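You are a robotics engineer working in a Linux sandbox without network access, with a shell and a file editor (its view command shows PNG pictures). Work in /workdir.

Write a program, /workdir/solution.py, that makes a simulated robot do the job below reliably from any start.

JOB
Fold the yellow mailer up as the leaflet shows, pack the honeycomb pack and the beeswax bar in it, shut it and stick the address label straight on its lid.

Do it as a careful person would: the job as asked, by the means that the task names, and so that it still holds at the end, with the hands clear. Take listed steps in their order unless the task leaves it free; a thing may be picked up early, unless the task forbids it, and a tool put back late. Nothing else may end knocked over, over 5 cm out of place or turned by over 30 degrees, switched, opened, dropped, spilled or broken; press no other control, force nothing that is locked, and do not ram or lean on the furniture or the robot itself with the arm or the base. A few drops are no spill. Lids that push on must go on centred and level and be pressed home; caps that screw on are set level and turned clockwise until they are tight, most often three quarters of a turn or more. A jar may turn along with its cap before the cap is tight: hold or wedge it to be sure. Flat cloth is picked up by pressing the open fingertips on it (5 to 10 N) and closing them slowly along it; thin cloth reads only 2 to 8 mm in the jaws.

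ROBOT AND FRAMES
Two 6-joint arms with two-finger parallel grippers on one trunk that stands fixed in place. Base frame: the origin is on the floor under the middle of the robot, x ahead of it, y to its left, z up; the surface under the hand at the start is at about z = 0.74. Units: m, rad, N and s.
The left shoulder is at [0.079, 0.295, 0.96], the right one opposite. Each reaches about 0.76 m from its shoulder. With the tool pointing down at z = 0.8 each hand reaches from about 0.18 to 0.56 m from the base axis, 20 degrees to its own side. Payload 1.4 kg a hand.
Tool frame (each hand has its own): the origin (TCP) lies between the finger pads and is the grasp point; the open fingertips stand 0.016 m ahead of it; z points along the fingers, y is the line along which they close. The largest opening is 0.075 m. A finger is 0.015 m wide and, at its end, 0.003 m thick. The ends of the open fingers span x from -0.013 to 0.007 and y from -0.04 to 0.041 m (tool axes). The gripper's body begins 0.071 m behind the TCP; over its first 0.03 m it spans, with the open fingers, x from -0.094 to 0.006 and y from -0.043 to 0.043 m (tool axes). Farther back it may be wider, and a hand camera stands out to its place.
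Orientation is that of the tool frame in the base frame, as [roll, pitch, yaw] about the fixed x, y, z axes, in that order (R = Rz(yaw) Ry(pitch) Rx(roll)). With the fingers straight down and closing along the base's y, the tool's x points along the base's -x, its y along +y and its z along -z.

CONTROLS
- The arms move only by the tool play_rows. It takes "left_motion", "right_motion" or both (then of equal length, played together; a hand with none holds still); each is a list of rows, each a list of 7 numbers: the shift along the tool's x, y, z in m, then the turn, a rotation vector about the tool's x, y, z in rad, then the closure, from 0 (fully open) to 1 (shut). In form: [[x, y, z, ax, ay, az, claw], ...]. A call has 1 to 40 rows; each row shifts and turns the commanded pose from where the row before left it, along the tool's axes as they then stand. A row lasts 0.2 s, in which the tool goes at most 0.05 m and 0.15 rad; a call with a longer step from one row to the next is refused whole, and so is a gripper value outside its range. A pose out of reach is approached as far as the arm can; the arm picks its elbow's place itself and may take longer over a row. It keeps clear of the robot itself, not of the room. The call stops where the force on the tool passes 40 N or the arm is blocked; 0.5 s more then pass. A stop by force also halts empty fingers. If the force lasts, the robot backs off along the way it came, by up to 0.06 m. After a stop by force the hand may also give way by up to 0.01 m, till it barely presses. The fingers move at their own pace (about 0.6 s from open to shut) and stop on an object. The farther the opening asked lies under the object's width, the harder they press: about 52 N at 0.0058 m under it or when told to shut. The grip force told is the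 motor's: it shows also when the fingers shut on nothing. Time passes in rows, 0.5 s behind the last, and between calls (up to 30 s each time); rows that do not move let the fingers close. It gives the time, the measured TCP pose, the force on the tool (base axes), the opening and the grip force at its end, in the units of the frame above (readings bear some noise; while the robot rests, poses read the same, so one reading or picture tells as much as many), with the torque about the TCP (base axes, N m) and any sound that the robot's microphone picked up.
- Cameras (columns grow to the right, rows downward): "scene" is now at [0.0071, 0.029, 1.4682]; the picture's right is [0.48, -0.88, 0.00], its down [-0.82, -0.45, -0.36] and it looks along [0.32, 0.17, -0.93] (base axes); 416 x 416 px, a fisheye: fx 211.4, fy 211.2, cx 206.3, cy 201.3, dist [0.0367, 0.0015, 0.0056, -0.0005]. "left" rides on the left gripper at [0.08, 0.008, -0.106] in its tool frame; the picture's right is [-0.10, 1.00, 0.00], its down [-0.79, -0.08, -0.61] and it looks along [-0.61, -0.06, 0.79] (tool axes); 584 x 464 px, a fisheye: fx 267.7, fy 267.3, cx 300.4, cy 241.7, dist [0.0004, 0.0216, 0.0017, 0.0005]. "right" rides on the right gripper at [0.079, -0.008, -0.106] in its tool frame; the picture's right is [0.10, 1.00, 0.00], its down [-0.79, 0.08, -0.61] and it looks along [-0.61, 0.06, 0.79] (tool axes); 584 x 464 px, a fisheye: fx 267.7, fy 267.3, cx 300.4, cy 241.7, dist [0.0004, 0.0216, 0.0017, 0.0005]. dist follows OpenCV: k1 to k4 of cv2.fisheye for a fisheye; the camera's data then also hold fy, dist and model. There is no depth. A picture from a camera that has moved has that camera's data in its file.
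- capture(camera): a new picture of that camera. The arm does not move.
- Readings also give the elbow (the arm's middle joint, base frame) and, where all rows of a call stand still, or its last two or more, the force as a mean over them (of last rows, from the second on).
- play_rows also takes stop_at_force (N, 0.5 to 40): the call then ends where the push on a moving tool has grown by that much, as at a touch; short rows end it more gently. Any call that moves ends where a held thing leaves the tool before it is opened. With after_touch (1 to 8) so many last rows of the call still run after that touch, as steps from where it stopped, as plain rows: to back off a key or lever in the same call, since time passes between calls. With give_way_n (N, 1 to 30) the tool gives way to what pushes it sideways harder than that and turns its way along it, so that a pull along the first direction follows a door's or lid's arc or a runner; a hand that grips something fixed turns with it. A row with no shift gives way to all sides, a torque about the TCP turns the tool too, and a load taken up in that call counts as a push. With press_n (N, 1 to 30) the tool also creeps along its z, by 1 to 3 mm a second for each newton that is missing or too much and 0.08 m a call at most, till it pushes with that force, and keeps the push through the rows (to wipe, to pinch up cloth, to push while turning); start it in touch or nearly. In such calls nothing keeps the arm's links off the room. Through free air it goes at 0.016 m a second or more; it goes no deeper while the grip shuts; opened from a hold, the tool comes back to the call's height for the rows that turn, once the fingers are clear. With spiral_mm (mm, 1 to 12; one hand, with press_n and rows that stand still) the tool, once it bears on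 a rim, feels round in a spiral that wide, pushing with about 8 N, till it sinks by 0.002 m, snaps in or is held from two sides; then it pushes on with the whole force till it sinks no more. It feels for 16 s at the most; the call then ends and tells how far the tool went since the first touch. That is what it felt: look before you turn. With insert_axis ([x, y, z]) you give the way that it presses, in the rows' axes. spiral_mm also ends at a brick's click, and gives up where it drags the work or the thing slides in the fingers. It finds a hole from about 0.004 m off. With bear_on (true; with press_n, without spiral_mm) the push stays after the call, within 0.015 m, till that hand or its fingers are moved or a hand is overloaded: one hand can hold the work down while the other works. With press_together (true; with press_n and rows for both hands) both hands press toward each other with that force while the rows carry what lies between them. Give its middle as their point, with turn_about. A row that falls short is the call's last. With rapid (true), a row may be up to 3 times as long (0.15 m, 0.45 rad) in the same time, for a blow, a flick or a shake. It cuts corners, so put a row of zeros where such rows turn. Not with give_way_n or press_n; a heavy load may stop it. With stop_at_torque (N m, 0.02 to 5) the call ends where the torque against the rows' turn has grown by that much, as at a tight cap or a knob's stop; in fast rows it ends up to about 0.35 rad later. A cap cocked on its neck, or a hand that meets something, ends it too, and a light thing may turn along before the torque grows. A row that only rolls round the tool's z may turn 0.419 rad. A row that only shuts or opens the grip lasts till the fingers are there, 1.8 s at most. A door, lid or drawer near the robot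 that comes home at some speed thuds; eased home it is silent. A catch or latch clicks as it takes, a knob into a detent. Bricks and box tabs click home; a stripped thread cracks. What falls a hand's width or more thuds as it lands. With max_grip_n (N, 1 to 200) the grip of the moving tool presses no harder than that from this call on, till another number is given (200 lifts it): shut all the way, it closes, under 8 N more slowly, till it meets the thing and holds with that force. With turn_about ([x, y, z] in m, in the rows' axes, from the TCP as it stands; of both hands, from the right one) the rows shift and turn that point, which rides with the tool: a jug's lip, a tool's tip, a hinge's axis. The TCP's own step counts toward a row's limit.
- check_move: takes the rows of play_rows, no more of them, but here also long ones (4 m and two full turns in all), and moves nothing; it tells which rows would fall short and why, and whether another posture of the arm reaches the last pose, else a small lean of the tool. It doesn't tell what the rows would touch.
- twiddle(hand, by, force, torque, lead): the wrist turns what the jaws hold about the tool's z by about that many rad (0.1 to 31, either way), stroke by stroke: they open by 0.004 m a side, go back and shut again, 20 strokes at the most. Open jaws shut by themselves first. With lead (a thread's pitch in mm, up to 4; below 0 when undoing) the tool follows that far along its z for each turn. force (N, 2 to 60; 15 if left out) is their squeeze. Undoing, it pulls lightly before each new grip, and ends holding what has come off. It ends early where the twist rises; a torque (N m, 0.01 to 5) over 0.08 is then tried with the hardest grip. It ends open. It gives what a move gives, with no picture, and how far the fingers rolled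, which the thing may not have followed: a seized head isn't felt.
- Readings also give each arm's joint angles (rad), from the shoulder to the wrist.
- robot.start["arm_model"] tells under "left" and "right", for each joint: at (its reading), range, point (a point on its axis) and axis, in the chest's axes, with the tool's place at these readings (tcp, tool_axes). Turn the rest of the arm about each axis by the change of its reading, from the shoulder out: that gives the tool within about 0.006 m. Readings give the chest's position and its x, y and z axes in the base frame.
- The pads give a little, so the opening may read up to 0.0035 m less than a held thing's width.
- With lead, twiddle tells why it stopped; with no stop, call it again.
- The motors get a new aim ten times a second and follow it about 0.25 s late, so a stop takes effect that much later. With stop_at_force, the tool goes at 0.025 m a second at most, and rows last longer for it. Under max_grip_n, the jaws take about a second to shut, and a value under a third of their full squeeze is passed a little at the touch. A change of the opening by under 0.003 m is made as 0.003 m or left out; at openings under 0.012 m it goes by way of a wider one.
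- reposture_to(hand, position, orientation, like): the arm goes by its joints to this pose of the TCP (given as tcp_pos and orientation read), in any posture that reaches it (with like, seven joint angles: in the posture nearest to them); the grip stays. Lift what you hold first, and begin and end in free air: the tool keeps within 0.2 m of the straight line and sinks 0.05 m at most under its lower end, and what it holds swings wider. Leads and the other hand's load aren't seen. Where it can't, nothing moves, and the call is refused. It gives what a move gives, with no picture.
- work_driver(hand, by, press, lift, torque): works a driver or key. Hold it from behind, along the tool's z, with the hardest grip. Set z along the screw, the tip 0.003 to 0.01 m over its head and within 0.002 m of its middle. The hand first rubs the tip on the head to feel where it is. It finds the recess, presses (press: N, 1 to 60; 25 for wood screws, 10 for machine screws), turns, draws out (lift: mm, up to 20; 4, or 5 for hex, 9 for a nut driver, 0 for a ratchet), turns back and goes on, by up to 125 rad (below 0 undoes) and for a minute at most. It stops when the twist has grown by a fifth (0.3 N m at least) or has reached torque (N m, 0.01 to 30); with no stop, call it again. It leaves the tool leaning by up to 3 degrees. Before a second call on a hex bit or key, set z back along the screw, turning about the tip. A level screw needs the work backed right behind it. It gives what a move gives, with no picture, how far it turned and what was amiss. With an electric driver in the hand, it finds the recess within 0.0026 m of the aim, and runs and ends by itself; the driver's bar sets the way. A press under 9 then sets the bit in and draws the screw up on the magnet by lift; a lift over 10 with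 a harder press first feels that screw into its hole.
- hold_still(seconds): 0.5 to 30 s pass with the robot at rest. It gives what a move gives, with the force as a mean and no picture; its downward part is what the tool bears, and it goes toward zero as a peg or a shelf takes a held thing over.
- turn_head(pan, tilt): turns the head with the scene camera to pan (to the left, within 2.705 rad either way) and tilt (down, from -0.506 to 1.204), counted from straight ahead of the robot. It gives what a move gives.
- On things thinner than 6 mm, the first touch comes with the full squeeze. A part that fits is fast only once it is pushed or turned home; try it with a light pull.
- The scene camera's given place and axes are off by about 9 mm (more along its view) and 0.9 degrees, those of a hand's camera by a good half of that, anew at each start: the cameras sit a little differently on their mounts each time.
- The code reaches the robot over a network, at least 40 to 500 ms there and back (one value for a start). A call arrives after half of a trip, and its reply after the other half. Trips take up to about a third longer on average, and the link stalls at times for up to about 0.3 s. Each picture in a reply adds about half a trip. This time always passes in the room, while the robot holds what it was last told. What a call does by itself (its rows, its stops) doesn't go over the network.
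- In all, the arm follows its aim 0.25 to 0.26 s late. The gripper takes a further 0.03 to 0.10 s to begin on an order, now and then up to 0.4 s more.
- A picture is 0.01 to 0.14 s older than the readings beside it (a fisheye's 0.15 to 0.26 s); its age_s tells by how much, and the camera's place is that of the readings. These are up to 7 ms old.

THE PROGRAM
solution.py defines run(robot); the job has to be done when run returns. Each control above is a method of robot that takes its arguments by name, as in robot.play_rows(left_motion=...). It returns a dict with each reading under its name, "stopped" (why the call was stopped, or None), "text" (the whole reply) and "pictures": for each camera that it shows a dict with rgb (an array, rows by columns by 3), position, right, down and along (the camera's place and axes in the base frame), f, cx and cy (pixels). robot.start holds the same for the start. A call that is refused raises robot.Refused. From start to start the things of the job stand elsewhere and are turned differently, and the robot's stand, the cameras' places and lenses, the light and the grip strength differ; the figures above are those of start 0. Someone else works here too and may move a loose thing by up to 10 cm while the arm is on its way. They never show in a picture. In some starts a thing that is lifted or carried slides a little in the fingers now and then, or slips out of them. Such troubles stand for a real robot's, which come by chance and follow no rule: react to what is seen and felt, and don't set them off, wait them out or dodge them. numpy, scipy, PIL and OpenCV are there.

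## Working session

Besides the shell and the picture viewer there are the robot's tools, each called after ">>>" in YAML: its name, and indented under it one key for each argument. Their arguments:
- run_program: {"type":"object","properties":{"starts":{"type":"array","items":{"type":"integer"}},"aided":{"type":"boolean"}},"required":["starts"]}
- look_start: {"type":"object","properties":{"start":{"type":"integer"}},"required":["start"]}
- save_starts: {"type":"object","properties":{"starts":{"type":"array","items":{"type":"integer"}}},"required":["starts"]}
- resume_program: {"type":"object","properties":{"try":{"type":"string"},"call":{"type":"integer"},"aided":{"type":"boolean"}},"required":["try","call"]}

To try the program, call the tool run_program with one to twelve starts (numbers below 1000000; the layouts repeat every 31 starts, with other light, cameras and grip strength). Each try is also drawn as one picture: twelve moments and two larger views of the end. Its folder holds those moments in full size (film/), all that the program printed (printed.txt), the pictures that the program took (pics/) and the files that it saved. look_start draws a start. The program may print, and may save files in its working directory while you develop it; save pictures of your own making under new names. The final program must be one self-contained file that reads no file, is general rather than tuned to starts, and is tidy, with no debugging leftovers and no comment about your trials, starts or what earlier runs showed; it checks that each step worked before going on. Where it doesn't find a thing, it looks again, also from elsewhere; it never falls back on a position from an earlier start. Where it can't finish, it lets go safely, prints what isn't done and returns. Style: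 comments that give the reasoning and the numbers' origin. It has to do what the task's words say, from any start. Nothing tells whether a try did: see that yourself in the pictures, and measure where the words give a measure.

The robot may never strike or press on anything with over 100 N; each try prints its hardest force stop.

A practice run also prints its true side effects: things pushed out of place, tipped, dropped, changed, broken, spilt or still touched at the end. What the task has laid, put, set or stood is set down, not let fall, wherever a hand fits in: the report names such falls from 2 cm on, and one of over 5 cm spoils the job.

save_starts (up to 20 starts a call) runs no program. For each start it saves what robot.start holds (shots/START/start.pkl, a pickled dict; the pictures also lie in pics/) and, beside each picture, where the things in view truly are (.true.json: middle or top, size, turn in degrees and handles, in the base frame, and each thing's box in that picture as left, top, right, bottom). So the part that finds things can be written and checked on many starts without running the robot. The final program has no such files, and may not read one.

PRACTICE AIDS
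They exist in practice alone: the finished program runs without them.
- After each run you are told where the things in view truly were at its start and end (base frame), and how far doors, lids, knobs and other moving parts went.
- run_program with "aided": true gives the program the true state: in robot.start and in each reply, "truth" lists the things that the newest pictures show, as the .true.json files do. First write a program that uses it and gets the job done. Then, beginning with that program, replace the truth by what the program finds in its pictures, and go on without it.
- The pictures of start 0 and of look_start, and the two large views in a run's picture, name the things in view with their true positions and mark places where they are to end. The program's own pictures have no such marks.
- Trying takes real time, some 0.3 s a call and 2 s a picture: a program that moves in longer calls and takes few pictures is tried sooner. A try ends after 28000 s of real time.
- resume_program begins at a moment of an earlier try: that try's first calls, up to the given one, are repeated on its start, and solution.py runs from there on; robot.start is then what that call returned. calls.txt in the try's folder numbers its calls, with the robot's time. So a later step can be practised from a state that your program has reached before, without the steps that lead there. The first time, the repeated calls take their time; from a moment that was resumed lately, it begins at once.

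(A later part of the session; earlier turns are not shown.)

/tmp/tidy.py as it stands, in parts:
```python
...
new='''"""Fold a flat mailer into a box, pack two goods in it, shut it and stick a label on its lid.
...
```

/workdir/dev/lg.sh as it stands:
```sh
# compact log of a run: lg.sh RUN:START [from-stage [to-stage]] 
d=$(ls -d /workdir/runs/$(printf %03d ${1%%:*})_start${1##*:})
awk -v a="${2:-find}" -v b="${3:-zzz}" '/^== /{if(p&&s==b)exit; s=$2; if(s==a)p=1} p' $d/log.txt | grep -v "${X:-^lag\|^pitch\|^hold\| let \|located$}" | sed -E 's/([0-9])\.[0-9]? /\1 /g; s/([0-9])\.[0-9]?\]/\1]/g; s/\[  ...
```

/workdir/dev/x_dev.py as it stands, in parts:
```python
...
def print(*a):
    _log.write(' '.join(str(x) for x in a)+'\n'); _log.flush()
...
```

```bash
cd /workdir/dev; cp ../solution.py old/75/solution_final.py; cat x_dev.py; cat mk.py; grep -n "# dev" p_job.py | sed -n 1,60p | cut -c1-170
```

```text
import time, pickle, os, base64, io, zlib, traceback
np.set_printoptions(precision=1, suppress=True, linewidth=170)
_log=open('log.txt','w')
def print(*a):
    _log.write(' '.join(str(x) for x in a)+'\n'); _log.flush()
def pname(n):
    n=n[14:]
    return {'front wall':'front','back wall':'back','tuck flap':'tuck'}.get(n) or n.replace('lid wing','wing').replace('wall top','top').replace(' wall','')
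def short(n): return n if ' ' not in n else n[0].upper()+''.join(w[0] for w in n.split()[1:])
n4=1
class Dev:
    gauge=(0j,1+0j); things={}; first=0; true=None; shown={}; rec=[]; calls=0; job=None; extra=''
def read_truth(reply):
    T=reply.get('truth')
    if not T: return
    if Dev.true is None: Dev.true=Box(0,0,0)
    T=[dict(t) for t in T]
    for t in T:
        for k in('centre','pivot'):
            if k in t: c=Dev.gauge[0]+Dev.gauge[1]*complex(*t[k][:2]); t[k]=[round(float(c.real),3+(n4)),round(float(c.imag),3+n4),t[k][2]]
        if 'yaw' in t: t['yaw']=round(float(t['yaw']+np.degrees(np.angle(Dev.gauge[1]))),1)
    B=Dev.true; P=[];Q=[]
    for t in T:
        if t['name']=='yellow mailer': B.x,B.y=t['centre'][:2]; B.yaw=t['yaw']; B.tilt=t['tilt']; P.append((0,0)); Q.append(t['centre'][:2])
        elif 'now' in t: B.angles[pname(t['name'])]=t['now']
        else:
            for n in THINGS:
                if t['name'].endswith(n) and 'centre' in t:
                    o=Dev.things.get(n); Dev.things[n]=t
                    if o and n!='label' and Dev.job and n in Dev.job.things and np.linalg.norm(np.subtract(o['centre'],t['centre']))>0.012: print('  MOVED',n,o['centre'],o['yaw'],'->',t['centre'],t['yaw'],t['tilt'])
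    fr=B.frames()
    for t in T:
        if 'now' in t:
            n=pname(t['name']); R,o=fr[n]; a=PANELS[n][1]
            if n in('front','back','lid','tuck') or n.split()[1] in('outer','top','inner'): P.append((R@[*a,0]+o)[:2]/1000); Q.append(t['pivot'][:2])
    if len(P)>=4:
        P=np.array(P)@[1,1j];Q=np.array(Q)@[1,1j]; r=np.sum((Q-Q.mean())*np.conj(P-P.mean())); r/=abs(r); o=Q.mean()-r*P.mean()
        B.x,B.y,B.yaw=o.real,o.imag,np.degrees(np.angle(r))
def snap(job,q,w):
    b=Dev.true or job.box
    if b: Dev.rec.append(dict(q=q,w=w,box=(b.x,b.y,b.yaw,dict(b.angles)),tag=job.tag))
class Spy:
    def __init__(s,r): s.r=r; s.start=r.start; s.Refused=r.Refused
    def __getattr__(s,n):
        def f(**k):
            o=getattr(s.r,n)(**k); Dev.calls+=1; read_truth(o)
            for l in o['text'].split('\n'):
                if any(w in l for w in('sound','heard','click','thud','slip','left the')): print('  >>',l[:200])
            if Dev.job and n!='capture':
                for q,w in o.get('trace',[({h:np.array(o[h+'_joint angles'])[JOINTS] for h in HANDS},{h:o[h+'_grip_width'] for h in HANDS})]): snap(Dev.job,q,w)
            return o
        return f
def show(job,tag,*hands):
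    B=Dev.true
    if B is None: return
    o=[f'{len(Dev.rec)-1} {tag}']; M=job.box
    for h in hands:
        a=job.arms[h]; o.append(f"{h[0]}:{M.local(a.where())} lag{M.R.T@(a.where()-a.aim.p)*1000} F{M.R.T@a.force}"+(f" w{a.width*1000:.1f} g{job.rig.reply[h+'_finger_force']:.0f}" if job.rig.reply[h+'_finger_force']>1 else ''))
    d=M.local(B.p(0,0,0)); dy=(B.yaw-M.yaw+180)%360-180
    if np.hypot(*d[:2])>1.5 or abs(dy)>0.7: o.append(f'M({d[0]:.0f},{d[1]:.0f},{dy:.0f})')
    if getattr(B,'tilt',0): o.append(f'tilt{B.tilt}')
    for n,v in B.angles.items():
        if abs(v-Dev.shown.get(n,0))>=1.5: o.append(f'{short(n)}={v:.0f}'); Dev.shown[n]=v
    print(*o)
def spoil(job,side):
    job.spoilt=getattr(job,'spoilt',{}); n=job.spoilt[side]=job.spoilt.get(side,0)+1
    hit=SPOIL and n<=3 and kind(job)%2==0 and side=='left'
    if hit: print('Trying a spoilt lock')
    return hit
SPOIL=False
kind=lambda job:round(job.rig.robot.start['left_tcp_pos'][0]*1e4)%4
_on_ear=Job.on_ear
def on_ear(job,side,back,pitch,opening):
    if 0 and SPOIL and kind(job)==2 and back>81: back,pitch=81,pitch-(back-81)
    return _on_ear(job,side,back,pitch,opening)
Job.on_ear=on_ear
Job.spoil=spoil
def force_slide(job):
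    if SPOIL and 'x' not in job.stations:
        f=job.stations['flat'];s=(-1)**(kind(job)//2);job.stations['x']=f.at(f.x+0.03*s,f.y+0.05,f.yaw+10*s);print('Trying a displaced box');job.slide('x')
def first_rim(job):
    if SPOIL and kind(job)%2 and not hasattr(job,'rimmed'):
        job.rimmed=1;job.rims=[[86.5,90.5,102.5,98.5,94.5],[106.5,102.5,90.5,98.5,94.5]][kind(job)//2];print('Trying bad rims');return 5
    return 0
Job.force_slide=force_slide;Job.first_rim=first_rim
Job.show=show; Job.tag=''
def misses(rig,paths):
    for hand in paths:
        a=rig.arms[hand]
        if a.miss>0.002: print("out of reach",a.name,np.round(a.aim.p*1000),round(a.miss,4),np.degrees(a.q_goal))
        a.miss=0.0
Rig.misses=misses
def planned(job,view):
    print("stations",[(round(b.x,3),round(b.y,3)) for b in job.stations.values()])
    pickle.dump(dict(lens=view.lens,p=view.p,R=view.R,box=(job.box.x,job.box.y,job.box.yaw),things={n:(t.x,t.y,t.yaw,t.size,t.base) for n,t in job.things.items()}),open('plan.pkl','wb'))
Job.planned=planned
wrap=lambda a,m=360:(a+m/2)%m-m/2
def seen(job,view,box,found,gains):
    if len(gains)>1: print('  states',np.round(np.array(gains)-gains[0]+5))
    B=Dev.true
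    if B is None: print('  look',round(box.x*1000),round(box.y*1000),round(box.yaw,1),f'found{found:.2f}'); return
    e=B.local(box.p(0,0,0)); m=job.box.local(B.p(0,0,0))
    print(f'  look ({B.x*1000:.0f},{B.y*1000:.0f},{B.yaw:.0f}) err({e[0]:.1f},{e[1]:.1f},{wrap(box.yaw-B.yaw):.1f}) found{found:.2f} moved({m[0]:.0f},{m[1]:.0f},{wrap(B.yaw-job.box.yaw):.0f})',
          *[f'{short(n)}{box.angles[n]:.0f}/{B.angles[n]:.0f}' for n in PANELS if abs(box.angles[n]-B.angles[n])>8])
    Dev.views.append(dict(tag=job.tag,lens={k:v for k,v in view.lens.items()},p=view.p,R=view.R,true=(B.x,B.y,B.yaw,dict(B.angles)),belief=(job.box.x,job.box.y,job.box.yaw,dict(job.box.angles)),q={h:(a.q,a.width) for h,a in job.arms.items()}))
def spotted(job,view,name,thing,score,found):
    t=Dev.things.get(name)
    print(f'  spot {view.source[0]} {name} ({thing.x*1000:.0f},{thing.y*1000:.0f},{thing.yaw:.0f}) score{score:.2f} found{found:.2f}',
          f"err({(thing.x-t['centre'][0])*1000:.1f},{(thing.y-t['centre'][1])*1000:.1f},{wrap(thing.yaw-t['yaw'],180):.1f})" if t else '')
def measured(job,view,bodies,held,found):
    t=Dev.things.get('label')
    print('  held',held,f'found{found:.2f}',bodies[0].mean(0)*1000,t and (t['centre'],t['yaw'],t['tilt']))
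Job.likelies=lambda job,name,a,b:name in GOODS and b[1]>a[1]-0.05 and b[1]>0.33 and print(f'  lies {name} {a[1]:.2f} {b[1]:.2f}')
Job.seen=seen;Job.spotted=spotted;Job.measured=measured;Dev.views=[]
_cal=Job.calibrate
def calibrate(job,count):
    _cal(job,count);B=Dev.true;print('  cal',len(job.eyes.sights),'res',np.sqrt(np.mean(job.eyes.res**2)).round(2),'worst',np.sqrt(np.mean(job.eyes.res**2,1)).max().round(2))
    if B:
        r=np.exp(1j*np.radians(job.box.yaw-B.yaw));o=complex(job.box.x,job.box.y)-r*complex(B.x,B.y);print('  gauge',round((job.box.x-B.x)*1000,1),round((job.box.y-B.y)*1000,1),round(wrap(job.box.yaw-B.yaw),1))
        Dev.gauge=(o+r*Dev.gauge[0],r*Dev.gauge[1]);Dev.things={};job.rig.wait(0.5)
Job.calibrate=calibrate
class Saver(pickle.Pickler):
    def persistent_id(s,o):
        if isinstance(o,Spy): return 'robot'
        if isinstance(o,type) and globals().get(o.__name__) is o and o.__module__==Job.__module__: return o.__name__
        if isinstance(o,np.ndarray) and o.ndim==3 and o.dtype==np.uint8: return 'None'
        if isinstance(o,View): return 'None'
class Loader(pickle.Unpickler):
    def persistent_load(s,n): return s.robot if n=='robot' else globals().get(n)
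def save_state(job,name):
    f=io.BytesIO(); Saver(f).dump(dict(gauge=Dev.gauge,true=Dev.true,things=Dev.things,shown=Dev.shown,job=job))
    pickle.dump(dict(calls=Dev.calls,data=zlib.compress(f.getvalue())),open(f'state_{name}.pkl','wb'))
EXPECT=dict(rbe=['right back ear'],lbe=['left back ear'],lfe=['left front ear'],rfe=['right front ear'],front=['front'],lr=['left inner'],rr=['right inner'],wings=['right wing','left wing'])
def run(robot):
    global RUN
    t0=time.time(); robot=Spy(robot)
    if STATE and robot.start['time']>0:
        RUN,st=STATE[min(STATE,key=lambda t:abs(t-robot.start['time']))]; st=pickle.loads(base64.b64decode(st)); L=Loader(io.BytesIO(zlib.decompress(st['data']))); L.robot=robot; d=L.load()
        Dev.gauge=d.get('gauge',Dev.gauge); Dev.first=Dev.calls=st['calls']; Dev.true,Dev.things,Dev.shown,job=d['true'],d['things'],d['shown'],d['job']
    else: job=Job(robot)
    Dev.job=job
    try:
        for name,(_,f) in zip(NAMES,job.steps()):
            if name not in RUN: continue
            save_state(job,name); job.tag=name; print('==',name,job.rig.reply['time'],Dev.calls,round(time.time()-t0)); f(); job.show('done')
            if Dev.true and name in EXPECT:
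                bad=[(k,Dev.true.angles[k]) for k in EXPECT[name] if Dev.true.angles[k]<70]
                if bad: print('FAILED',bad); break
        else: print('== DONE',job.rig.reply['time'],Dev.calls,round(time.time()-t0))
        save_state(job,'end')
    except Exception as e:
        print('FAILED',repr(e)); print(traceback.format_exc()[-900:] if not isinstance(e,(Unfinished,Upset)) else '')
    finally:
        pickle.dump(dict(rec=Dev.rec,err={h:a.err for h,a in job.arms.items()}),open('rec.pkl','wb')); pickle.dump(Dev.views,open('views.pkl','wb'))
NAMES='find bring rbe front lfe lbe rfe lr rr seat pack wings tuck close turn label'.split()
_put=Job.put
def put(job,name,goal,grip):
    if TRIAL and name=='pack' and goal.base==FLOOR and not hasattr(job,'tried') and round(job.rig.robot.start['left_tcp_pos'][0]*1e4)%4==0:
        job.tried=1;print('Trying a misplaced pack');goal=Thing(*job.box.p(0,4,0)[:2],goal.yaw+10,goal.size,FLOOR)
    _put(job,name,goal,grip)
Job.put=put;TRIAL=False
"""mk.py FROM TO [RUN:START:FROM:TO ...] : dev solution; fresh starts run stages FROM..TO, resumed tries run their own"""
import sys,re,glob,base64,pickle,os
os.chdir('/workdir/dev')
src=''.join(open(f).read() for f in('p_core.py','p_box.py','p_see.py','p_plan.py','p_work.py','p_job.py','x_dev.py'))
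names=re.search(r"NAMES='(.*?)'",src)[1].split()
span=lambda a,b:names[names.index(a):names.index(b)+1]
S={}
for arg in sys.argv[3:]:
    r,s,a,b=arg.split(':');d=f'/workdir/runs/{int(r):03d}_start{s}';raw=open(f'{d}/state_{a}.pkl','rb').read()
    t=float(re.search(rf'^== {a} (\S+)',open(d+'/log.txt').read(),re.M)[1]);S[t]=(span(a,b),base64.b64encode(raw).decode())
    print('resume',os.path.basename(d),'call',pickle.loads(raw)['calls'],'time',t)
open('../solution.py','w').write(src+f'\nRUN={span(*sys.argv[1:3])}\nSTATE={S!r}\n')
83:            print("RETRY", trouble, states and {name: self.box.angles[name] for name in states[0]})  # dev
113:        self.planned(view)  # dev
198:        self.show("dragged", *HANDS)  # dev
226:        print("hold", self.box.local(aim.p), aim.R[:, 2], aim.R[:, 0])  # dev
266:            self.show("pushed", hand, OTHER[hand])  # dev
270:            self.show("cracked", hand)  # dev
284:        self.show("folded", hand)  # dev
288:            self.show("farther", hand)  # dev
312:        self.show("raised", side)  # dev
325:            self.show("let", side)  # dev
351:        self.show("tipped", "left", "right")  # dev
377:        self.show("raised", "left")  # dev
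404:            self.show("ear", side)  # dev
432:            self.show("up", side)  # dev
442:            self.show("topped", "right")  # dev
450:        self.show("bear", OTHER[side])  # dev
472:            self.show("under", side)  # dev
476:            self.show(str(part[-1][:2]), side, OTHER[side])  # dev
480:            self.show("shut", side)  # dev
481:            if 0.005 < arm.width < 0.0105 and not self.spoil(side):  # dev
488:                self.show("wiped", side)  # dev
501:            self.force_slide()  # dev
522:            self.show("carried", "left")  # dev
571:        self.show("nudged", "left")  # dev
590:        print("grip", grip)  # dev
600:        self.show("taken", "left")  # dev
614:            self.show("carrying", "left")  # dev
626:        self.show("down", "left")  # dev
704:            self.show("wing", side)  # dev
730:        for k in range(self.first_rim(), 2 * len(self.rims)):  # dev
772:        self.show(f"tuck {last}", "left")  # dev
818:            self.show(f"lead {stage[-1]} {bias * 1000:.0f} felt {self.felt():.0f}", "left", "right")  # dev
859:            self.show("soft", "left")  # dev
877:        print("close", place)  # dev
888:        self.show("cupped", "left")  # dev
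893:        self.show("down", "left")  # dev
896:        self.show("home", "left")  # dev
906:        print("shut?", view.agreement(shut), view.agreement(self.box))  # dev
933:        self.show("turned", *HANDS)  # dev
980:        print("peel", way, tilt)  # dev
992:        self.show("shut", "right")  # dev
994:        self.show("peeled", "right")  # dev
1038:        self.measured(view, sheet(held), held, found)  # dev
1043:        self.show("laid", "right")  # dev
1049:        self.show("back", "right")  # dev
```

```bash
cd /workdir/dev; python3 mk.py find rr; for d in ../runs/07[024]_*; do [ -f $d/log.txt ] && awk -v d=$(basename $d) '/^== lr/{s="lr"} /^== rr/{s="rr"} /^== seat/{s=""} s&&/ cracked /{n[s]++} /^stations/{st=$0} END{print d,"lr",n["lr"],"rr",n["rr"],st}' $d/log.txt; done | sed 's/np.float64//g' | cut -c1-140
```

```text
072_start1010 lr 1 rr  stations [((0.41), (0.075)), ((0.41), (0.19)), ((0.39), (0.07))]
072_start1017 lr 1 rr 1 stations [((0.4), (0.035)), ((0.38), (0.115)), ((0.39), (0.07))]
072_start1018 lr 1 rr 3 stations [((0.405), (0.02)), ((0.42), (0.13)), ((0.39), (0.07))]
072_start1022 lr 1 rr 1 stations [((0.395), (-0.03)), ((0.395), (-0.005)), ((0.39), (0.07))]
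072_start1023 lr 3 rr 3 stations [((0.4), (-0.015)), ((0.38), (0.05)), ((0.39), (0.07))]
072_start1024 lr 1 rr 1 stations [((0.4), (-0.01)), ((0.395), (0.1)), ((0.39), (0.07))]
072_start1025 lr 1 rr 1 stations [((0.415), (0.025)), ((0.415), (0.025)), ((0.41), (0.07))]
072_start1026 lr 1 rr 1 stations [((0.415), (0.075)), ((0.415), (0.185)), ((0.415), (0.07))]
072_start1027 lr 3 rr 3 stations [((0.385), (-0.055)), ((0.38), (0.01)), ((0.39), (0.07))]
072_start1028 lr 1 rr 2 stations [((0.4), (-0.01)), ((0.4), (0.015)), ((0.39), (0.07))]
072_start1029 lr 1 rr 1 stations [((0.4), (-0.03)), ((0.4), (0.04)), ((0.39), (0.07))]
072_start1030 lr 1 rr 3 stations [((0.41), (0.06)), ((0.41), (0.17)), ((0.39), (0.07))]
074_start1010 lr 1 rr 3 stations [((0.39), (0.075)), ((0.39), (0.19)), ((0.39), (0.07))]
074_start1029 lr 1 rr 1 stations [((0.4), (-0.03)), ((0.4), (0.035)), ((0.39), (0.07))]
074_start2000 lr 1 rr 1 stations [((0.4), (0.07)), ((0.39), (0.085)), ((0.39), (0.07))]
074_start2001 lr 1 rr 1 stations [((0.42), (0.005)), ((0.405), (0.08)), ((0.39), (0.07))]
074_start2002 lr 1 rr 1 stations [((0.4), (0.07)), ((0.4), (0.18)), ((0.39), (0.07))]
074_start2003 lr 1 rr 1 stations [((0.4), (-0.02)), ((0.385), (0.075)), ((0.39), (0.07))]
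074_start2004 lr 1 rr 2 stations [((0.38), (0.065)), ((0.38), (0.16)), ((0.39), (0.07))]
074_start2005 lr 2 rr 3 stations [((0.385), (-0.03)), ((0.385), (-0.025)), ((0.39), (0.07))]
074_start2006 lr 1 rr 3 stations [((0.39), (0.065)), ((0.39), (0.185)), ((0.39), (0.07))]
074_start2007 lr 1 rr 1 stations [((0.4), (-0.02)), ((0.4), (0.07)), ((0.39), (0.07))]
```

>>> run_program:
  starts: [3110,3141]
  aided: true

```text
start 3110: the program ran to its end; ended at 793 s after 347 calls; force stops 0; side effects: none; picture: runs/076_start3110/film.png
truly, at the start (base frame, m): yellow mailer middle [0.377, 0.179, 0.741], turned -81.0 degrees; honeycomb pack middle [0.388, 0.483, 0.753], turned -52.0 degrees; yellow mailer inside top [0.381, 0.18, 0.743], turned -81.0 degrees; beeswax bar middle [0.497, 0.451, 0.75], turned 52.0 degrees; address label middle [0.386, -0.244, 0.815], turned -74.0 degrees; yellow mailer right front ear middle [0.311, 0.045, 0.741], turned to -0.0 degrees (shut 90.0, open 0.0); yellow mailer right outer wall middle [0.398, 0.053, 0.741], turned to -0.0 degrees (shut 90.0, open 0.0); yellow mailer right wall top middle [0.403, 0.021, 0.741], turned to 0.0 degrees (shut 90.0, open 0.0); yellow mailer right inner wall middle [0.408, -0.01, 0.741], turned to 0.0 degrees (shut 90.0, open 0.0); yellow mailer front wall middle [0.291, 0.165, 0.741], turned to 0.0 degrees (shut 90.0, open 0.0); yellow mailer left front ear middle [0.272, 0.284, 0.741], turned to -0.0 degrees (shut 90.0, open 0.0); yellow mailer left outer wall middle [0.357, 0.305, 0.741], turned to -0.0 degrees (shut 90.0, open 0.0); yellow mailer left wall top middle [0.352, 0.337, 0.741], turned to 0.0 degrees (shut 90.0, open 0.0); yellow mailer right back ear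 middle [0.482, 0.073, 0.741], turned to 0.0 degrees (shut 90.0, open 0.0); yellow mailer left inner wall middle [0.347, 0.368, 0.741], turned to 0.0 degrees (shut 90.0, open 0.0); yellow mailer back wall middle [0.464, 0.193, 0.741], turned to -0.0 degrees (shut 90.0, open 0.0)
truly, at the end (base frame, m): yellow mailer middle [0.386, 0.173, 0.741], turned -88.0 degrees; honeycomb pack middle [0.388, 0.483, 0.753], turned -52.0 degrees; yellow mailer inside top [0.39, 0.174, 0.743], turned -88.0 degrees; beeswax bar middle [0.497, 0.451, 0.75], turned 52.0 degrees; address label middle [0.386, -0.244, 0.815], turned -74.0 degrees; yellow mailer left lid wing middle [0.442, 0.284, 0.858], turned to 0.1 degrees (shut 90.0, open 0.0); yellow mailer left wall top middle [0.382, 0.269, 0.8], turned to 82.5 degrees (shut 90.0, open 0.0); yellow mailer left front ear middle [0.349, 0.267, 0.77], turned to 89.5 degrees (shut 90.0, open 0.0); yellow mailer left outer wall middle [0.382, 0.272, 0.771], turned to 89.6 degrees (shut 90.0, open 0.0); yellow mailer left inner wall middle [0.383, 0.265, 0.772], turned to 96.7 degrees (shut 90.0, open 0.0); yellow mailer left back ear middle [0.415, 0.27, 0.769], turned to 89.5 degrees (shut 90.0, open 0.0); label feeder middle [0.427, -0.233, 0.777], turned -74.0 degrees; yellow mailer tuck flap middle [0.446, 0.175, 0.94], turned to -0.0 degrees (shut 90.0, open 0.0); yellow mailer front wall middle [0.326, 0.171, 0.77], turned to 89.0 degrees (shut 90.0, open 0.0); yellow mailer lid middle [0.445, 0.175, 0.857], turned to -0.0 degrees (shut 90.0, open 0.0)
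truly, parts that move: yellow mailer right front ear turns from 90 (shut) to 0 (open) degrees: -0 at the start, -27.9 to 155.4 on the way, 89.5 at the end; yellow mailer right outer wall turns from 90 (shut) to 0 (open) degrees: -0 at the start, -0 to 90.5 on the way, 89.6 at the end; yellow mailer right wall top turns from 90 (shut) to 0 (open) degrees: 0 at the start, -0.3 to 99.3 on the way, 80 at the end; yellow mailer right inner wall turns from 90 (shut) to 0 (open) degrees: 0 at the start, 0 to 106.9 on the way, 99.2 at the end; yellow mailer front wall turns from 90 (shut) to 0 (open) degrees: 0 at the start, 0 to 146.8 on the way, 89 at the end; yellow mailer left front ear turns from 90 (shut) to 0 (open) degrees: -0 at the start, -27.9 to 154.8 on the way, 89.5 at the end; yellow mailer left outer wall turns from 90 (shut) to 0 (open) degrees: -0 at the start, -0 to 90.4 on the way, 89.6 at the end; yellow mailer left wall top turns from 90 (shut) to 0 (open) degrees: 0 at the start, -0.7 to 99.2 on the way, 82.5 at the end

start 3141: the program ran to its end; ended at 729 s after 343 calls; force stops 0; side effects: none; picture: runs/076_start3141/film.png
truly, at the start (base frame, m): yellow mailer middle [0.377, 0.179, 0.741], turned -81.0 degrees; honeycomb pack middle [0.388, 0.483, 0.753], turned -52.0 degrees; yellow mailer inside top [0.381, 0.18, 0.743], turned -81.0 degrees; beeswax bar middle [0.497, 0.451, 0.75], turned 52.0 degrees; address label middle [0.386, -0.244, 0.815], turned -74.0 degrees; yellow mailer right front ear middle [0.311, 0.045, 0.741], turned to -0.0 degrees (shut 90.0, open 0.0); yellow mailer right outer wall middle [0.398, 0.053, 0.741], turned to -0.0 degrees (shut 90.0, open 0.0); yellow mailer right wall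 top middle [0.403, 0.021, 0.741], turned to 0.0 degrees (shut 90.0, open 0.0); yellow mailer right inner wall middle [0.408, -0.01, 0.741], turned to 0.0 degrees (shut 90.0, open 0.0); yellow mailer front wall middle [0.291, 0.165, 0.741], turned to 0.0 degrees (shut 90.0, open 0.0); yellow mailer right back ear middle [0.482, 0.073, 0.741], turned to 0.0 degrees (shut 90.0, open 0.0); yellow mailer back wall middle [0.464, 0.193, 0.741], turned to -0.0 degrees (shut 90.0, open 0.0); yellow mailer left front ear middle [0.272, 0.284, 0.741], turned to -0.0 degrees (shut 90.0, open 0.0); label feeder middle [0.427, -0.233, 0.777], turned -74.0 degrees; yellow mailer left inner wall middle [0.347, 0.368, 0.741], turned to 0.0 degrees (shut 90.0, open 0.0); yellow mailer left outer wall middle [0.357, 0.305, 0.741], turned to -0.0 degrees (shut 90.0, open 0.0)
truly, at the end (base frame, m): yellow mailer middle [0.372, 0.177, 0.741], turned -90.0 degrees; honeycomb pack middle [0.388, 0.483, 0.753], turned -52.0 degrees; yellow mailer inside top [0.376, 0.177, 0.743], turned -90.0 degrees; beeswax bar middle [0.497, 0.451, 0.75], turned 52.0 degrees; address label middle [0.386, -0.244, 0.815], turned -74.0 degrees; yellow mailer left lid wing middle [0.433, 0.285, 0.858], turned to 0.1 degrees (shut 90.0, open 0.0); yellow mailer left wall top middle [0.373, 0.272, 0.8], turned to 84.3 degrees (shut 90.0, open 0.0); yellow mailer left front ear middle [0.339, 0.272, 0.77], turned to 89.5 degrees (shut 90.0, open 0.0); yellow mailer left outer wall middle [0.373, 0.275, 0.771], turned to 89.5 degrees (shut 90.0, open 0.0); yellow mailer left inner wall middle [0.373, 0.268, 0.772], turned to 95.0 degrees (shut 90.0, open 0.0); yellow mailer left back ear middle [0.406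, 0.272, 0.77], turned to 89.5 degrees (shut 90.0, open 0.0); label feeder middle [0.427, -0.233, 0.777], turned -74.0 degrees; yellow mailer tuck flap middle [0.435, 0.177, 0.94], turned to -0.0 degrees (shut 90.0, open 0.0); yellow mailer front wall middle [0.313, 0.177, 0.77], turned to 88.9 degrees (shut 90.0, open 0.0); yellow mailer lid middle [0.433, 0.177, 0.857], turned to -0.0 degrees (shut 90.0, open 0.0)
truly, parts that move: yellow mailer right front ear turns from 90 (shut) to 0 (open) degrees: -0 at the start, -27.9 to 155.7 on the way, 89.5 at the end; yellow mailer right outer wall turns from 90 (shut) to 0 (open) degrees: -0 at the start, -0 to 90.5 on the way, 89.6 at the end; yellow mailer right wall top turns from 90 (shut) to 0 (open) degrees: 0 at the start, -0.9 to 99 on the way, 82.7 at the end; yellow mailer right inner wall turns from 90 (shut) to 0 (open) degrees: 0 at the start, -0.7 to 110.8 on the way, 96.6 at the end; yellow mailer front wall turns from 90 (shut) to 0 (open) degrees: 0 at the start, 0 to 146.9 on the way, 88.9 at the end; yellow mailer right back ear turns from 90 (shut) to 0 (open) degrees: 0 at the start, 0 to 154.9 on the way, 89.5 at the end; yellow mailer back wall turns from 90 (shut) to 0 (open) degrees: -0 at the start, -0.1 to 89.2 on the way, 89.2 at the end; yellow mailer left front ear turns from 90 (shut) to 0 (open) degrees: -0 at the start, -27.9 to 155.7 on the way, 89.5 at the end
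```

```bash
cd /workdir/dev; cp old/75/solution_final.py ../solution.py; ./lg.sh 76:3110 rr | cut -c1-200; echo; ./lg.sh 76:3141 rr | cut -c1-200 | head -20
```

```text
== rr 649 282 748
214 pinched l:[-94 -18 34] lag[-0 1 0] F[-1 -2 0] w8 g60
215 carried l:[-91 -17 35] lag[2 2 1] F[1 1 1] w8 g59 M(5,2,0) tilt1
 look (397,170,-90) err(0.0,-0.5,0.1) found0.89 moved(5,2,-0) Lt90/81 Li90/98
220 touch l:[-21 0 1] lag[-1 0 2] F[-0 -3 7] w0 g46
221 press l:[-23 -5 -3] lag[-3 -5 -2] F[-0 -1 24] w0 g46
 look (397,170,-90) err(-0.1,-0.4,0.2) found0.71 moved(-0,1,-0) Lt90/81 Li90/98
225 touch r:[225 -9 -2] lag[-0 -2 5] F[0 -0 12]
226 pushed r:[213 -8 -0] lag[-3 -1 1] F[13 -3 3] w30 g5 l:[-18 -2 -0] lag[1 -2 0] F[-8 -1 23] w0 g45
227 cracked r:[178 -4 54] lag[-10 2 -3] F[2 -2 0] Rt=9 Ri=2
231 touch r:[226 -9 -2] lag[0 -2 5] F[0 -0 12] Rt=4 Ri=1
232 pushed r:[212 -7 -0] lag[-4 -0 2] F[13 -4 3] w30 g5 l:[-18 -2 -1] lag[1 -2 -0] F[-9 -3 25] w0 g45 Rt=6
233 cracked r:[180 -5 54] lag[-7 1 -4] F[5 -5 0] Ro=15 Rt=31 Ri=17
236 touch r:[227 -8 -1] lag[1 -1 2] F[-0 1 7] Ro=-0 Rt=4 Ri=0
237 pushed r:[212 -8 -0] lag[-4 -1 3] F[10 0 4] w30 g4 l:[-18 -1 -1] lag[1 -1 -0] F[-9 -2 24] w0 g45 Rt=6
238 cracked r:[179 -5 54] lag[-8 1 -3] F[3 -4 0] Ro=19 Rt=29 Ri=15
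 look (397,170,-90) err(-0.4,1.3,0.4) found0.92 moved(0,1,-0) Lt90/81
246 pinched l:[-93 -18 33] lag[0 1 -1] F[1 -0 1] w8 g59 M(2,-0,0) tilt1
247 bear l:[-91 -21 32] lag[2 -1 -1] F[-3 -0 9] w8 g59 M(3,-2,0)
 look (397,168,-89) err(-0.5,-0.3,0.6) found0.62 moved(3,-2,0)
250 touch r:[228 -15 -0] lag[-0 -1 1] F[4 -4 8] w0 g45
251 under r:[208 -15 5] lag[-3 -1 2] F[3 -2 2] w0 g45 Ro=2 Rt=15 Ri=7
252 (178, 47) r:[174 -15 48] lag[-3 -1 1] F[2 -0 -1] w0 g45 l:[-94 -19 32] lag[2 -2 -2] F[-2 1 10] w8 g59 Ro=14 Rt=34 Ri=16
253 (79, 73) r:[78 -14 75] lag[-0 -0 2] F[5 -3 4] l:[-94 -19 32] lag[2 -2 -2] F[-2 2 8] w8 g59 Ro=90 Rt=37 Ri=15
254 (73, 15) r:[72 -10 18] lag[-0 3 3] F[-3 2 2] w27 g2 l:[-94 -19 32] lag[2 -2 -2] F[-2 -0 10] w8 g59 Rt=99 Ri=56
255 shut r:[95 -10 14] lag[0 3 4] F[3 -3 7] w8 g42 Lt=83 Rt=73 Ri=107
257 wiped r:[98 -7 10] lag[4 6 6] F[3 -12 29] w8 g42
259 shut r:[94 -12 9] lag[0 1 1] F[-4 2 2] w8 g59 Rt=76 Ri=104
 >> heard: click, click
261 wiped r:[98 -6 0] lag[3 8 -3] F[-1 -6 10] w9 g10 Rt=80 Ri=100
 states [5 0 -38 -134]
 look (397,167,-89) err(0.0,0.3,-0.5) found0.90 moved(1,0,-0) Rt90/80 Ri90/99
268 done front=89 Li=97 Rbe=90
== DONE 792 347 896

== rr 612 286 718
217 pinched l:[-95 -21 35] lag[-0 -1 1] F[-1 -2 1] w8 g59 Lt=83
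218 carried l:[-93 -23 36] lag[0 -3 2] F[1 3 -0] w8 g59 M(2,-1,-0)
 look (384,173,-90) err(-0.0,0.1,-0.1) found0.89 moved(2,-1,0)
224 touch l:[-21 -2 0] lag[-1 -2 5] F[-1 -7 16] w0 g45
225 press l:[-22 -6 -1] lag[-2 -6 -1] F[1 1 16] w0 g45
 look (384,173,-90) err(-0.2,-0.4,0.0) found0.72 moved(0,-0,0)
229 touch r:[227 -7 -2] lag[1 -0 5] F[1 -2 12]
230 pushed r:[214 -6 0] lag[-2 0 1] F[7 3 0] w30 g4 l:[-17 -5 0] lag[2 -5 -0] F[-8 0 15] w0 g45
231 cracked r:[176 -0 57] lag[-12 6 -1] F[3 -3 0]
235 touch r:[227 -7 -1] lag[1 -0 6] F[3 -2 12]
236 pushed r:[214 -6 -0] lag[-2 0 2] F[8 4 4] w30 g4 l:[-17 -5 0] lag[2 -5 -0] F[-7 2 12] w0 g45
237 cracked r:[190 -6 54] lag[2 0 -4] F[2 -0 0] w30 g1 Ro=4 Rt=37 Ri=15
 look (384,173,-90) err(0.2,-0.1,-0.1) found0.90 moved(0,0,-0)
245 pinched l:[-95 -21 37] lag[-0 -1 3] F[0 -0 1] w8 g59
246 bear l:[-94 -22 35] lag[0 -2 1] F[-5 -0 16] w8 g60 Lt=84
 look (383,172,-90) err(0.7,-0.4,0.1) found0.61 moved(1,-0,0)
249 touch r:[230 -13 -0] lag[1 0 1] F[3 -2 7] w0 g45 front=88
250 under r:[215 -13 1] lag[3 0 -1] F[5 -1 1] w0 g45 Rt=9
251 (178, 47) r:[178 -11 48] lag[0 2 1] F[3 -0 -0] w0 g45 l:[-95 -21 35] lag[0 -2 1] F[-4 -1 16] w8 g59 Ro=9 Rt=40 Ri=14
```

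```bash
cd /workdir/dev; for r in 072_start1018 072_start1023 072_start1027 072_start1028 072_start1030 074_start1010 074_start2004 074_start2005 074_start2006 074_start2002 074_start2003; do echo $r; awk '/^== lr/{s="lr"} /^== rr/{s="rr"} /^== seat/{s=""} s=="rr"&&/ (cracked|pushed|under) /{print}' ../runs/$r/log.txt | sed 's/ l:.*\] F\[[^]]*\]\( w[0-9.]* g[0-9]*\)\?//; s/  */ /g; s/\[ /[/g' | cut -c1-150; done
```

```text
072_start1018
217 pushed r:[214.9 -6. 0.8] lag[-2.1 1. 1.6] F[8.9 3.7 3.3] w30.9 g5
218 cracked r:[181.3 -5.6 56.9] lag[-6.8 1.4 -2.8] F[2.2 -4.7 0.9] Rt=11 Ri=5
223 pushed r:[213.3 -6.9 0.7] lag[-3.7 0.1 2.5] F[10.7 1.9 3.2] w30.9 g5
224 cracked r:[180.9 -6.1 55.6] lag[-7.3 0.9 -4. ] F[1.6 1.2 0.4] w30.2 g1 Ro=9 Rt=36 Ri=21
229 pushed r:[213.7 -7.6 0.4] lag[-3.3 -0.6 3.2] F[13. -3. 3.6] w30.9 g4
230 cracked r:[181.6 -7.2 56.6] lag[-6.6 -0.2 -2.7] F[2.6 0.2 0.2] w30.2 g1 Ro=10 Rt=36 Ri=21
243 under r:[208.3 -16. 5.6] lag[-3.7 -2. 1.9] F[3.9 -2.5 0.1] w0.0 g40 Rt=17 Ri=9
072_start1023
247 pushed r:[215.7 -6.5 -0.2] lag[-1.3 0.5 0.7] F[12.8 -3.6 4.1] w31.1 g5 M(2,1,0)
248 cracked r:[179.3 -5.1 55.4] lag[-8.9 1.9 -4.3] F[1.7 -3.4 -0.3] M(2,1,0) Rt=3 Ri=15
252 pushed r:[214.5 -7.6 -0.3] lag[-2.5 -0.6 1.6] F[13.4 -0.3 7.9] w31.1 g5 M(2,1,0)
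253 cracked r:[178.2 -4.2 54.1] lag[-9.9 2.8 -5.4] F[2.7 1.3 -1.5] M(2,1,0) Ro=13 Rt=17 Ri=40
257 pushed r:[215. -7.8 -0.4] lag[-2. -0.8 2.3] F[13.9 -1.4 10.2] w31.1 g5 M(2,1,0)
258 cracked r:[178.3 -4.6 54. ] lag[-9.8 2.4 -5.4] F[2. 0.7 -1.7] M(2,1,0) Ro=12 Rt=17 Ri=40
271 under r:[206.4 -16.2 4. ] lag[-5.6 -2.2 -0.2] F[2.9 -0.6 0.4] w0.0 g40 Ri=21
072_start1027
229 pushed r:[216.6 -6.8 0.4] lag[-0.4 0.2 1.1] F[10.7 -4.2 2.9] w31.0 g5
230 cracked r:[180. -6.9 56. ] lag[-8.1 0.1 -3.8] F[1.6 -0.9 -1.3] Rt=12 Ri=4
235 pushed r:[215. -6.8 0.9] lag[-2. 0.2 1.8] F[10.7 4.5 3.2] w31.0 g5
236 cracked r:[180.5 -5. 57.4] lag[-7.6 2. -3. ] F[1.7 -0.4 -2. ] Ro=15 Rt=33 Ri=18
240 pushed r:[215.4 -6.7 0.5] lag[-1.6 0.3 2.5] F[10.4 4.6 7.2] w31.0 g4
241 cracked r:[181.1 -5.1 56.4] lag[-7. 1.9 -3.8] F[2.7 0.9 -1.5] Ro=14 Rt=33 Ri=18
254 under r:[210. -16.2 4.7] lag[-2. -2.2 0.2] F[2.1 0.2 -4.3] w0.0 g40 Rt=15
072_start1028
232 pushed r:[217.5 -6.6 1.3] lag[0.5 0.4 1.4] F[11.7 -3.8 2.1] w30.8 g5 M(2,-0,-0)
233 cracked r:[181.4 -5.1 57.3] lag[-6.7 1.9 -3.1] F[0.5 0. -1.2] M(2,-0,-0) Rt=7 Ri=7
237 pushed r:[216.9 -6.1 1.2] lag[-0.1 0.9 2.1] F[10.2 -0.4 1.3] w30.9 g4 M(2,0,-0)
238 cracked r:[182.2 -4.5 57.6] lag[-5.9 2.5 -2.9] F[1.1 3.4 0.3] w30.1 g1 M(2,0,-0) Ro=13 Rt=28 Ri=26
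251 under r:[215.3 -14.7 2.5] lag[3.3 -0.7 -2.2] F[7.6 1. -0.6] w0.0 g46 Rt=8
072_start1030
250 pushed r:[216.2 -8. 2.9] lag[-0.8 -1. 3.1] F[11.5 -3.2 0.3] w31.2 g5
251 cracked r:[175.2 -4.2 59.5] lag[-13. 2.8 -0.8] F[3.5 -3.9 -0.8]
256 pushed r:[216.6 -8.5 2.4] lag[-0.4 -1.5 3. ] F[11.7 -3.7 0.8] w30.8 g4
257 cracked r:[176.1 -5.2 60.3] lag[-12.1 1.8 -0.4] F[3.3 -3.5 0. ]
262 pushed r:[216.3 -8.9 1.9] lag[-0.7 -1.9 3.8] F[12.1 -1.3 0.6] w30.8 g5 M(-0,2,-0)
263 cracked r:[187. -8.7 58. ] lag[-1.1 -1.7 -2.3] F[4.6 -3.8 0.8] M(-0,2,-0) Ro=8 Rt=38 Ri=17
277 under r:[217.3 -17.4 5.9] lag[5.3 -3.4 1.3] F[7.5 -4.5 3.6] w0.0 g40 Rt=12
074_start1010
231 pushed r:[214.6 -6. 1.4] lag[-2.4 1. 3. ] F[9.7 -0.5 0.5] w30.9 g5 M(1,1,0)
232 cracked r:[174.3 -4.3 58.2] lag[-13.8 2.7 -0.8] F[2.7 -2.1 0.1] M(1,1,0)
237 pushed r:[214.3 -7. 0.8] lag[-2.7 0. 2.8] F[13.4 -3.2 1.4] w30.9 g5 M(1,1,0)
238 cracked r:[178. -5.4 57.7] lag[-10.2 1.6 -1.7] F[1.6 -0.9 1.8] M(1,1,0) Rt=10 Ri=3
243 pushed r:[212.8 -7.8 1. ] lag[-4.2 -0.8 4. ] F[12.2 -4.1 1.9] w30.9 g5 M(1,1,0) Rt=6
244 cracked r:[180.1 -5.1 56.3] lag[-8. 1.9 -2.9] F[5.6 -3.1 1.8] M(1,1,0) Ro=15 Rt=32 Ri=18
257 under r:[215.6 -16.3 0.9] lag[3.6 -2.3 -1.8] F[6.7 -4.5 5.9] w0.0 g44 Lt=82 Rt=9
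074_start2004
272 pushed r:[213.6 -4.4 0.1] lag[-3.4 2.6 2.6] F[10.2 -0. -0.9] w30.9 g5
273 cracked r:[175.4 -3.2 56.3] lag[-12.8 3.8 -1.7] F[2.5 -1.4 -1. ]
278 pushed r:[213.6 -5.6 -0.4] lag[-3.4 1.4 2.9] F[7.7 3.3 0.6] w30.8 g5
279 cracked r:[188.6 -5.9 55.6] lag[0.5 1.1 -2.5] F[4.9 -1.4 0.3] w30.2 g1 Ro=5 Rt=37 Ri=15
293 under r:[215.4 -15.2 3. ] lag[3.4 -1.2 0.8] F[6.5 -4.3 3.4] w0.0 g41 Rt=10
074_start2005
228 pushed r:[217.5 -8.1 0.9] lag[0.5 -1.1 1.4] F[10.7 4.4 1.8] w30.9 g5 M(2,-1,-0)
229 cracked r:[175.1 -6.7 57.3] lag[-13.1 0.3 -2.8] F[-0.5 1. -1.4] M(2,-1,-0)
233 pushed r:[217.7 -9. 0.6] lag[0.7 -2. 1.8] F[11.6 4.5 4.3] w30.9 g6 M(2,-1,-0)
234 cracked r:[179. -6.9 57.2] lag[-9.1 0.1 -2.9] F[0.7 -1.3 -2.1] M(2,-1,-0) Rt=4 Ri=12
238 pushed r:[216.2 -8.2 0.2] lag[-0.8 -1.2 2.6] F[11.1 -2.4 3.9] w30.9 g6 M(2,-1,-0)
239 cracked r:[180.2 -7.1 55.2] lag[-7.9 -0.1 -4.7] F[2.1 -0.3 -1.1] M(2,-1,-0) Ro=12 Rt=22 Ri=36
252 under r:[209.6 -16.3 5. ] lag[-2.4 -2.3 0.6] F[4. 1.8 -1.9] w0.0 g41
074_start2006
227 pushed r:[178.3 3.3 10.3] lag[-38.7 10.3 12.6] F[1.2 -2.9 1.3]
228 cracked r:[173.2 -3.6 58.5] lag[-14.9 3.4 0.2] F[1.2 -0.9 -1.5]
233 pushed r:[213.8 -4.3 1.6] lag[-3.2 2.7 5.2] F[12.1 -2.5 1.3] w30.9 g6
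234 cracked r:[174. -1.9 57.9] lag[-14.1 5.1 0.1] F[3.5 -4.6 0.5]
239 pushed r:[213.2 -3.7 -0.5] lag[-3.8 3.3 3.6] F[12.1 -3.8 1.9] w30.9 g5
240 cracked r:[179.8 -2.4 57.4] lag[-8.3 4.6 -0.7] F[4.1 -3.6 1.1] Rt=10
254 under r:[216.6 -12.9 1.3] lag[4.6 1.1 -1.4] F[6.3 -0.9 1.2] w0.0 g42 Rt=5
074_start2002
260 pushed r:[214.3 -4.9 0.7] lag[-2.7 2.1 2.5] F[8.1 3.4 4. ] w30.7 g4 M(0,2,-1)
261 cracked r:[186.5 -4.2 56.5] lag[-1.7 2.8 -2.2] F[7.5 -4.9 2.6] M(0,2,-1) Ro=3 Rt=40 Ri=18
275 under r:[214.5 -14.9 2.7] lag[2.5 -0.9 -0.2] F[5.3 -1.1 1.9] w0.0 g44 M(1,2,-1) Rt=11
074_start2003
209 pushed r:[214.1 -9.2 -0.5] lag[-2.9 -2.2 1.6] F[11.8 -4.1 1.9] w30.8 g4
210 cracked r:[186.9 -9.2 53. ] lag[-1.2 -2.2 -5.4] F[4.5 -3.3 1.2] w30.1 g2 Rt=40 Ri=19
223 under r:[211.3 -17.7 1.9] lag[-0.7 -3.7 -0.6] F[5.4 -1.1 2.7] w0.0 g45
```

```bash
cd /workdir/runs/075_start3110; ls pics | grep png | tail -48 | tr '\n' ' '; echo; sed -n 386,509p calls.txt | awk '{printf "%s:%s%s ", $1, $2, ($4=="capture"?"C":($4=="play_rows"?"":$4))}'; echo; grep -c capture calls.txt; grep -n capture calls.txt | tail -40 | cut -d: -f1 | tr '\n' ' '
```

```text
174_scene.png 178_scene.png 180_scene.png 193_scene.png 195_scene.png 200_scene.png 217_scene.png 219_scene.png 223_scene.png 225_scene.png 238_scene.png 240_scene.png 244_scene.png 262_scene.png 264_scene.png 269_scene.png 277_scene.png 284_scene.png 286_scene.png 305_scene.png 307_scene.png 314_scene.png 316_scene.png 319_scene.png 344_scene.png 346_scene.png 350_scene.png 366_scene.png 368_scene.png 371_scene.png 396_scene.png 398_scene.png 402_scene.png 418_scene.png 420_scene.png 427_scene.png 429_scene.png 433_scene.png 458_scene.png 460_scene.png 464_scene.png 480_scene.png 482_scene.png 485_scene.png 509_scene.png 511_scene.png 515_scene.png 543_scene.png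 
386:882.4C 387:887.4 388:887.6C 389:889.1 390:890.4 391:891.7 392:893.2 393:894.5 394:898.2 395:898.4C 396:906.9 397:907.0C 398:909.3 399:910.4 400:912.5 401:912.7C 402:917.7 403:919.0 404:920.7 405:921.8 406:923.9 407:926.3 408:928.0 409:929.7 410:931.5 411:932.6 412:934.7 413:937.0 414:938.8 415:940.5 416:942.2 417:943.3 418:945.6 419:948.0 420:949.7 421:950.6 422:952.7 423:959.1 424:964.0 425:964.1C 426:967.7 427:967.9C 428:969.4 429:970.7 430:972.4 431:972.6C 432:977.4 433:978.7 434:980.6 435:981.7 436:983.2 437:985.7 438:989.1 439:992.2 440:994.4 441:995.8 442:997.0 443:999.0 444:1000.2 445:1003.9 446:1010.2 447:1010.3C 448:1019.2 449:1019.4C 450:1021.6 451:1023.7 452:1023.9C 453:1028.7 454:1030.0 455:1031.7 456:1032.8 457:1035.0 458:1037.3 459:1039.0 460:1040.7 461:1042.4 462:1043.5 463:1045.7 464:1048.0 465:1049.7 466:1051.4 467:1053.2 468:1054.3 469:1056.4 470:1058.7 471:1060.5 472:1061.4 473:1063.5 474:1069.7 475:1074.8 476:1074.9C 477:1078.6 478:1078.8C 479:1080.3 480:1081.6 481:1083.3 482:1083.5C 483:1088.5 484:1089.8 485:1091.7 486:1092.9 487:1094.5 488:1097.0 489:1100.4 490:1103.6 491:1105.7 492:1107.0 493:1109.3 494:1111.2 495:1113.3 496:1114.7 497:1117.2 498:1119.3 499:1121.8 500:1123.1 501:1126.0 502:1128.5 503:1129.9 504:1131.3 505:1133.2 506:1134.5 507:1138.1 508:1144.3 509:1144.5C 
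99
196 198 210 212 216 233 235 240 248 255 257 275 277 284 286 289 313 315 319 335 337 340 364 366 370 386 388 395 397 401 425 427 431 447 449 452 476 478 482 509 
```

```bash
cd /workdir/runs/075_start3110; python3 - <<'EOF'
from PIL import Image, ImageDraw
N=['286','314','344','366','396','418','427','458','480','509','511','543']
import glob
fs=sorted(glob.glob('pics/*_scene.png'))[-25:]
print([f[5:8] for f in fs])
pick=[fs[k] for k in (0,1,2,4,5,8,9,11,12,14,15,18,19,21,22,24)]
W=Image.new('RGB',(4*330,4*220))
for k,f in enumerate(pick):
    im=Image.open(f).crop((125,115,235,188)).resize((330,219),Image.LANCZOS);ImageDraw.Draw(im).text((3,3),f[5:8],fill='red');W.paste(im,(k%4*330,k//4*220))
W.save('/workdir/dev/v.png')
EOF
```

```text
['319', '344', '346', '350', '366', '368', '371', '396', '398', '402', '418', '420', '427', '429', '433', '458', '460', '464', '480', '482', '485', '509', '511', '515', '543']
```

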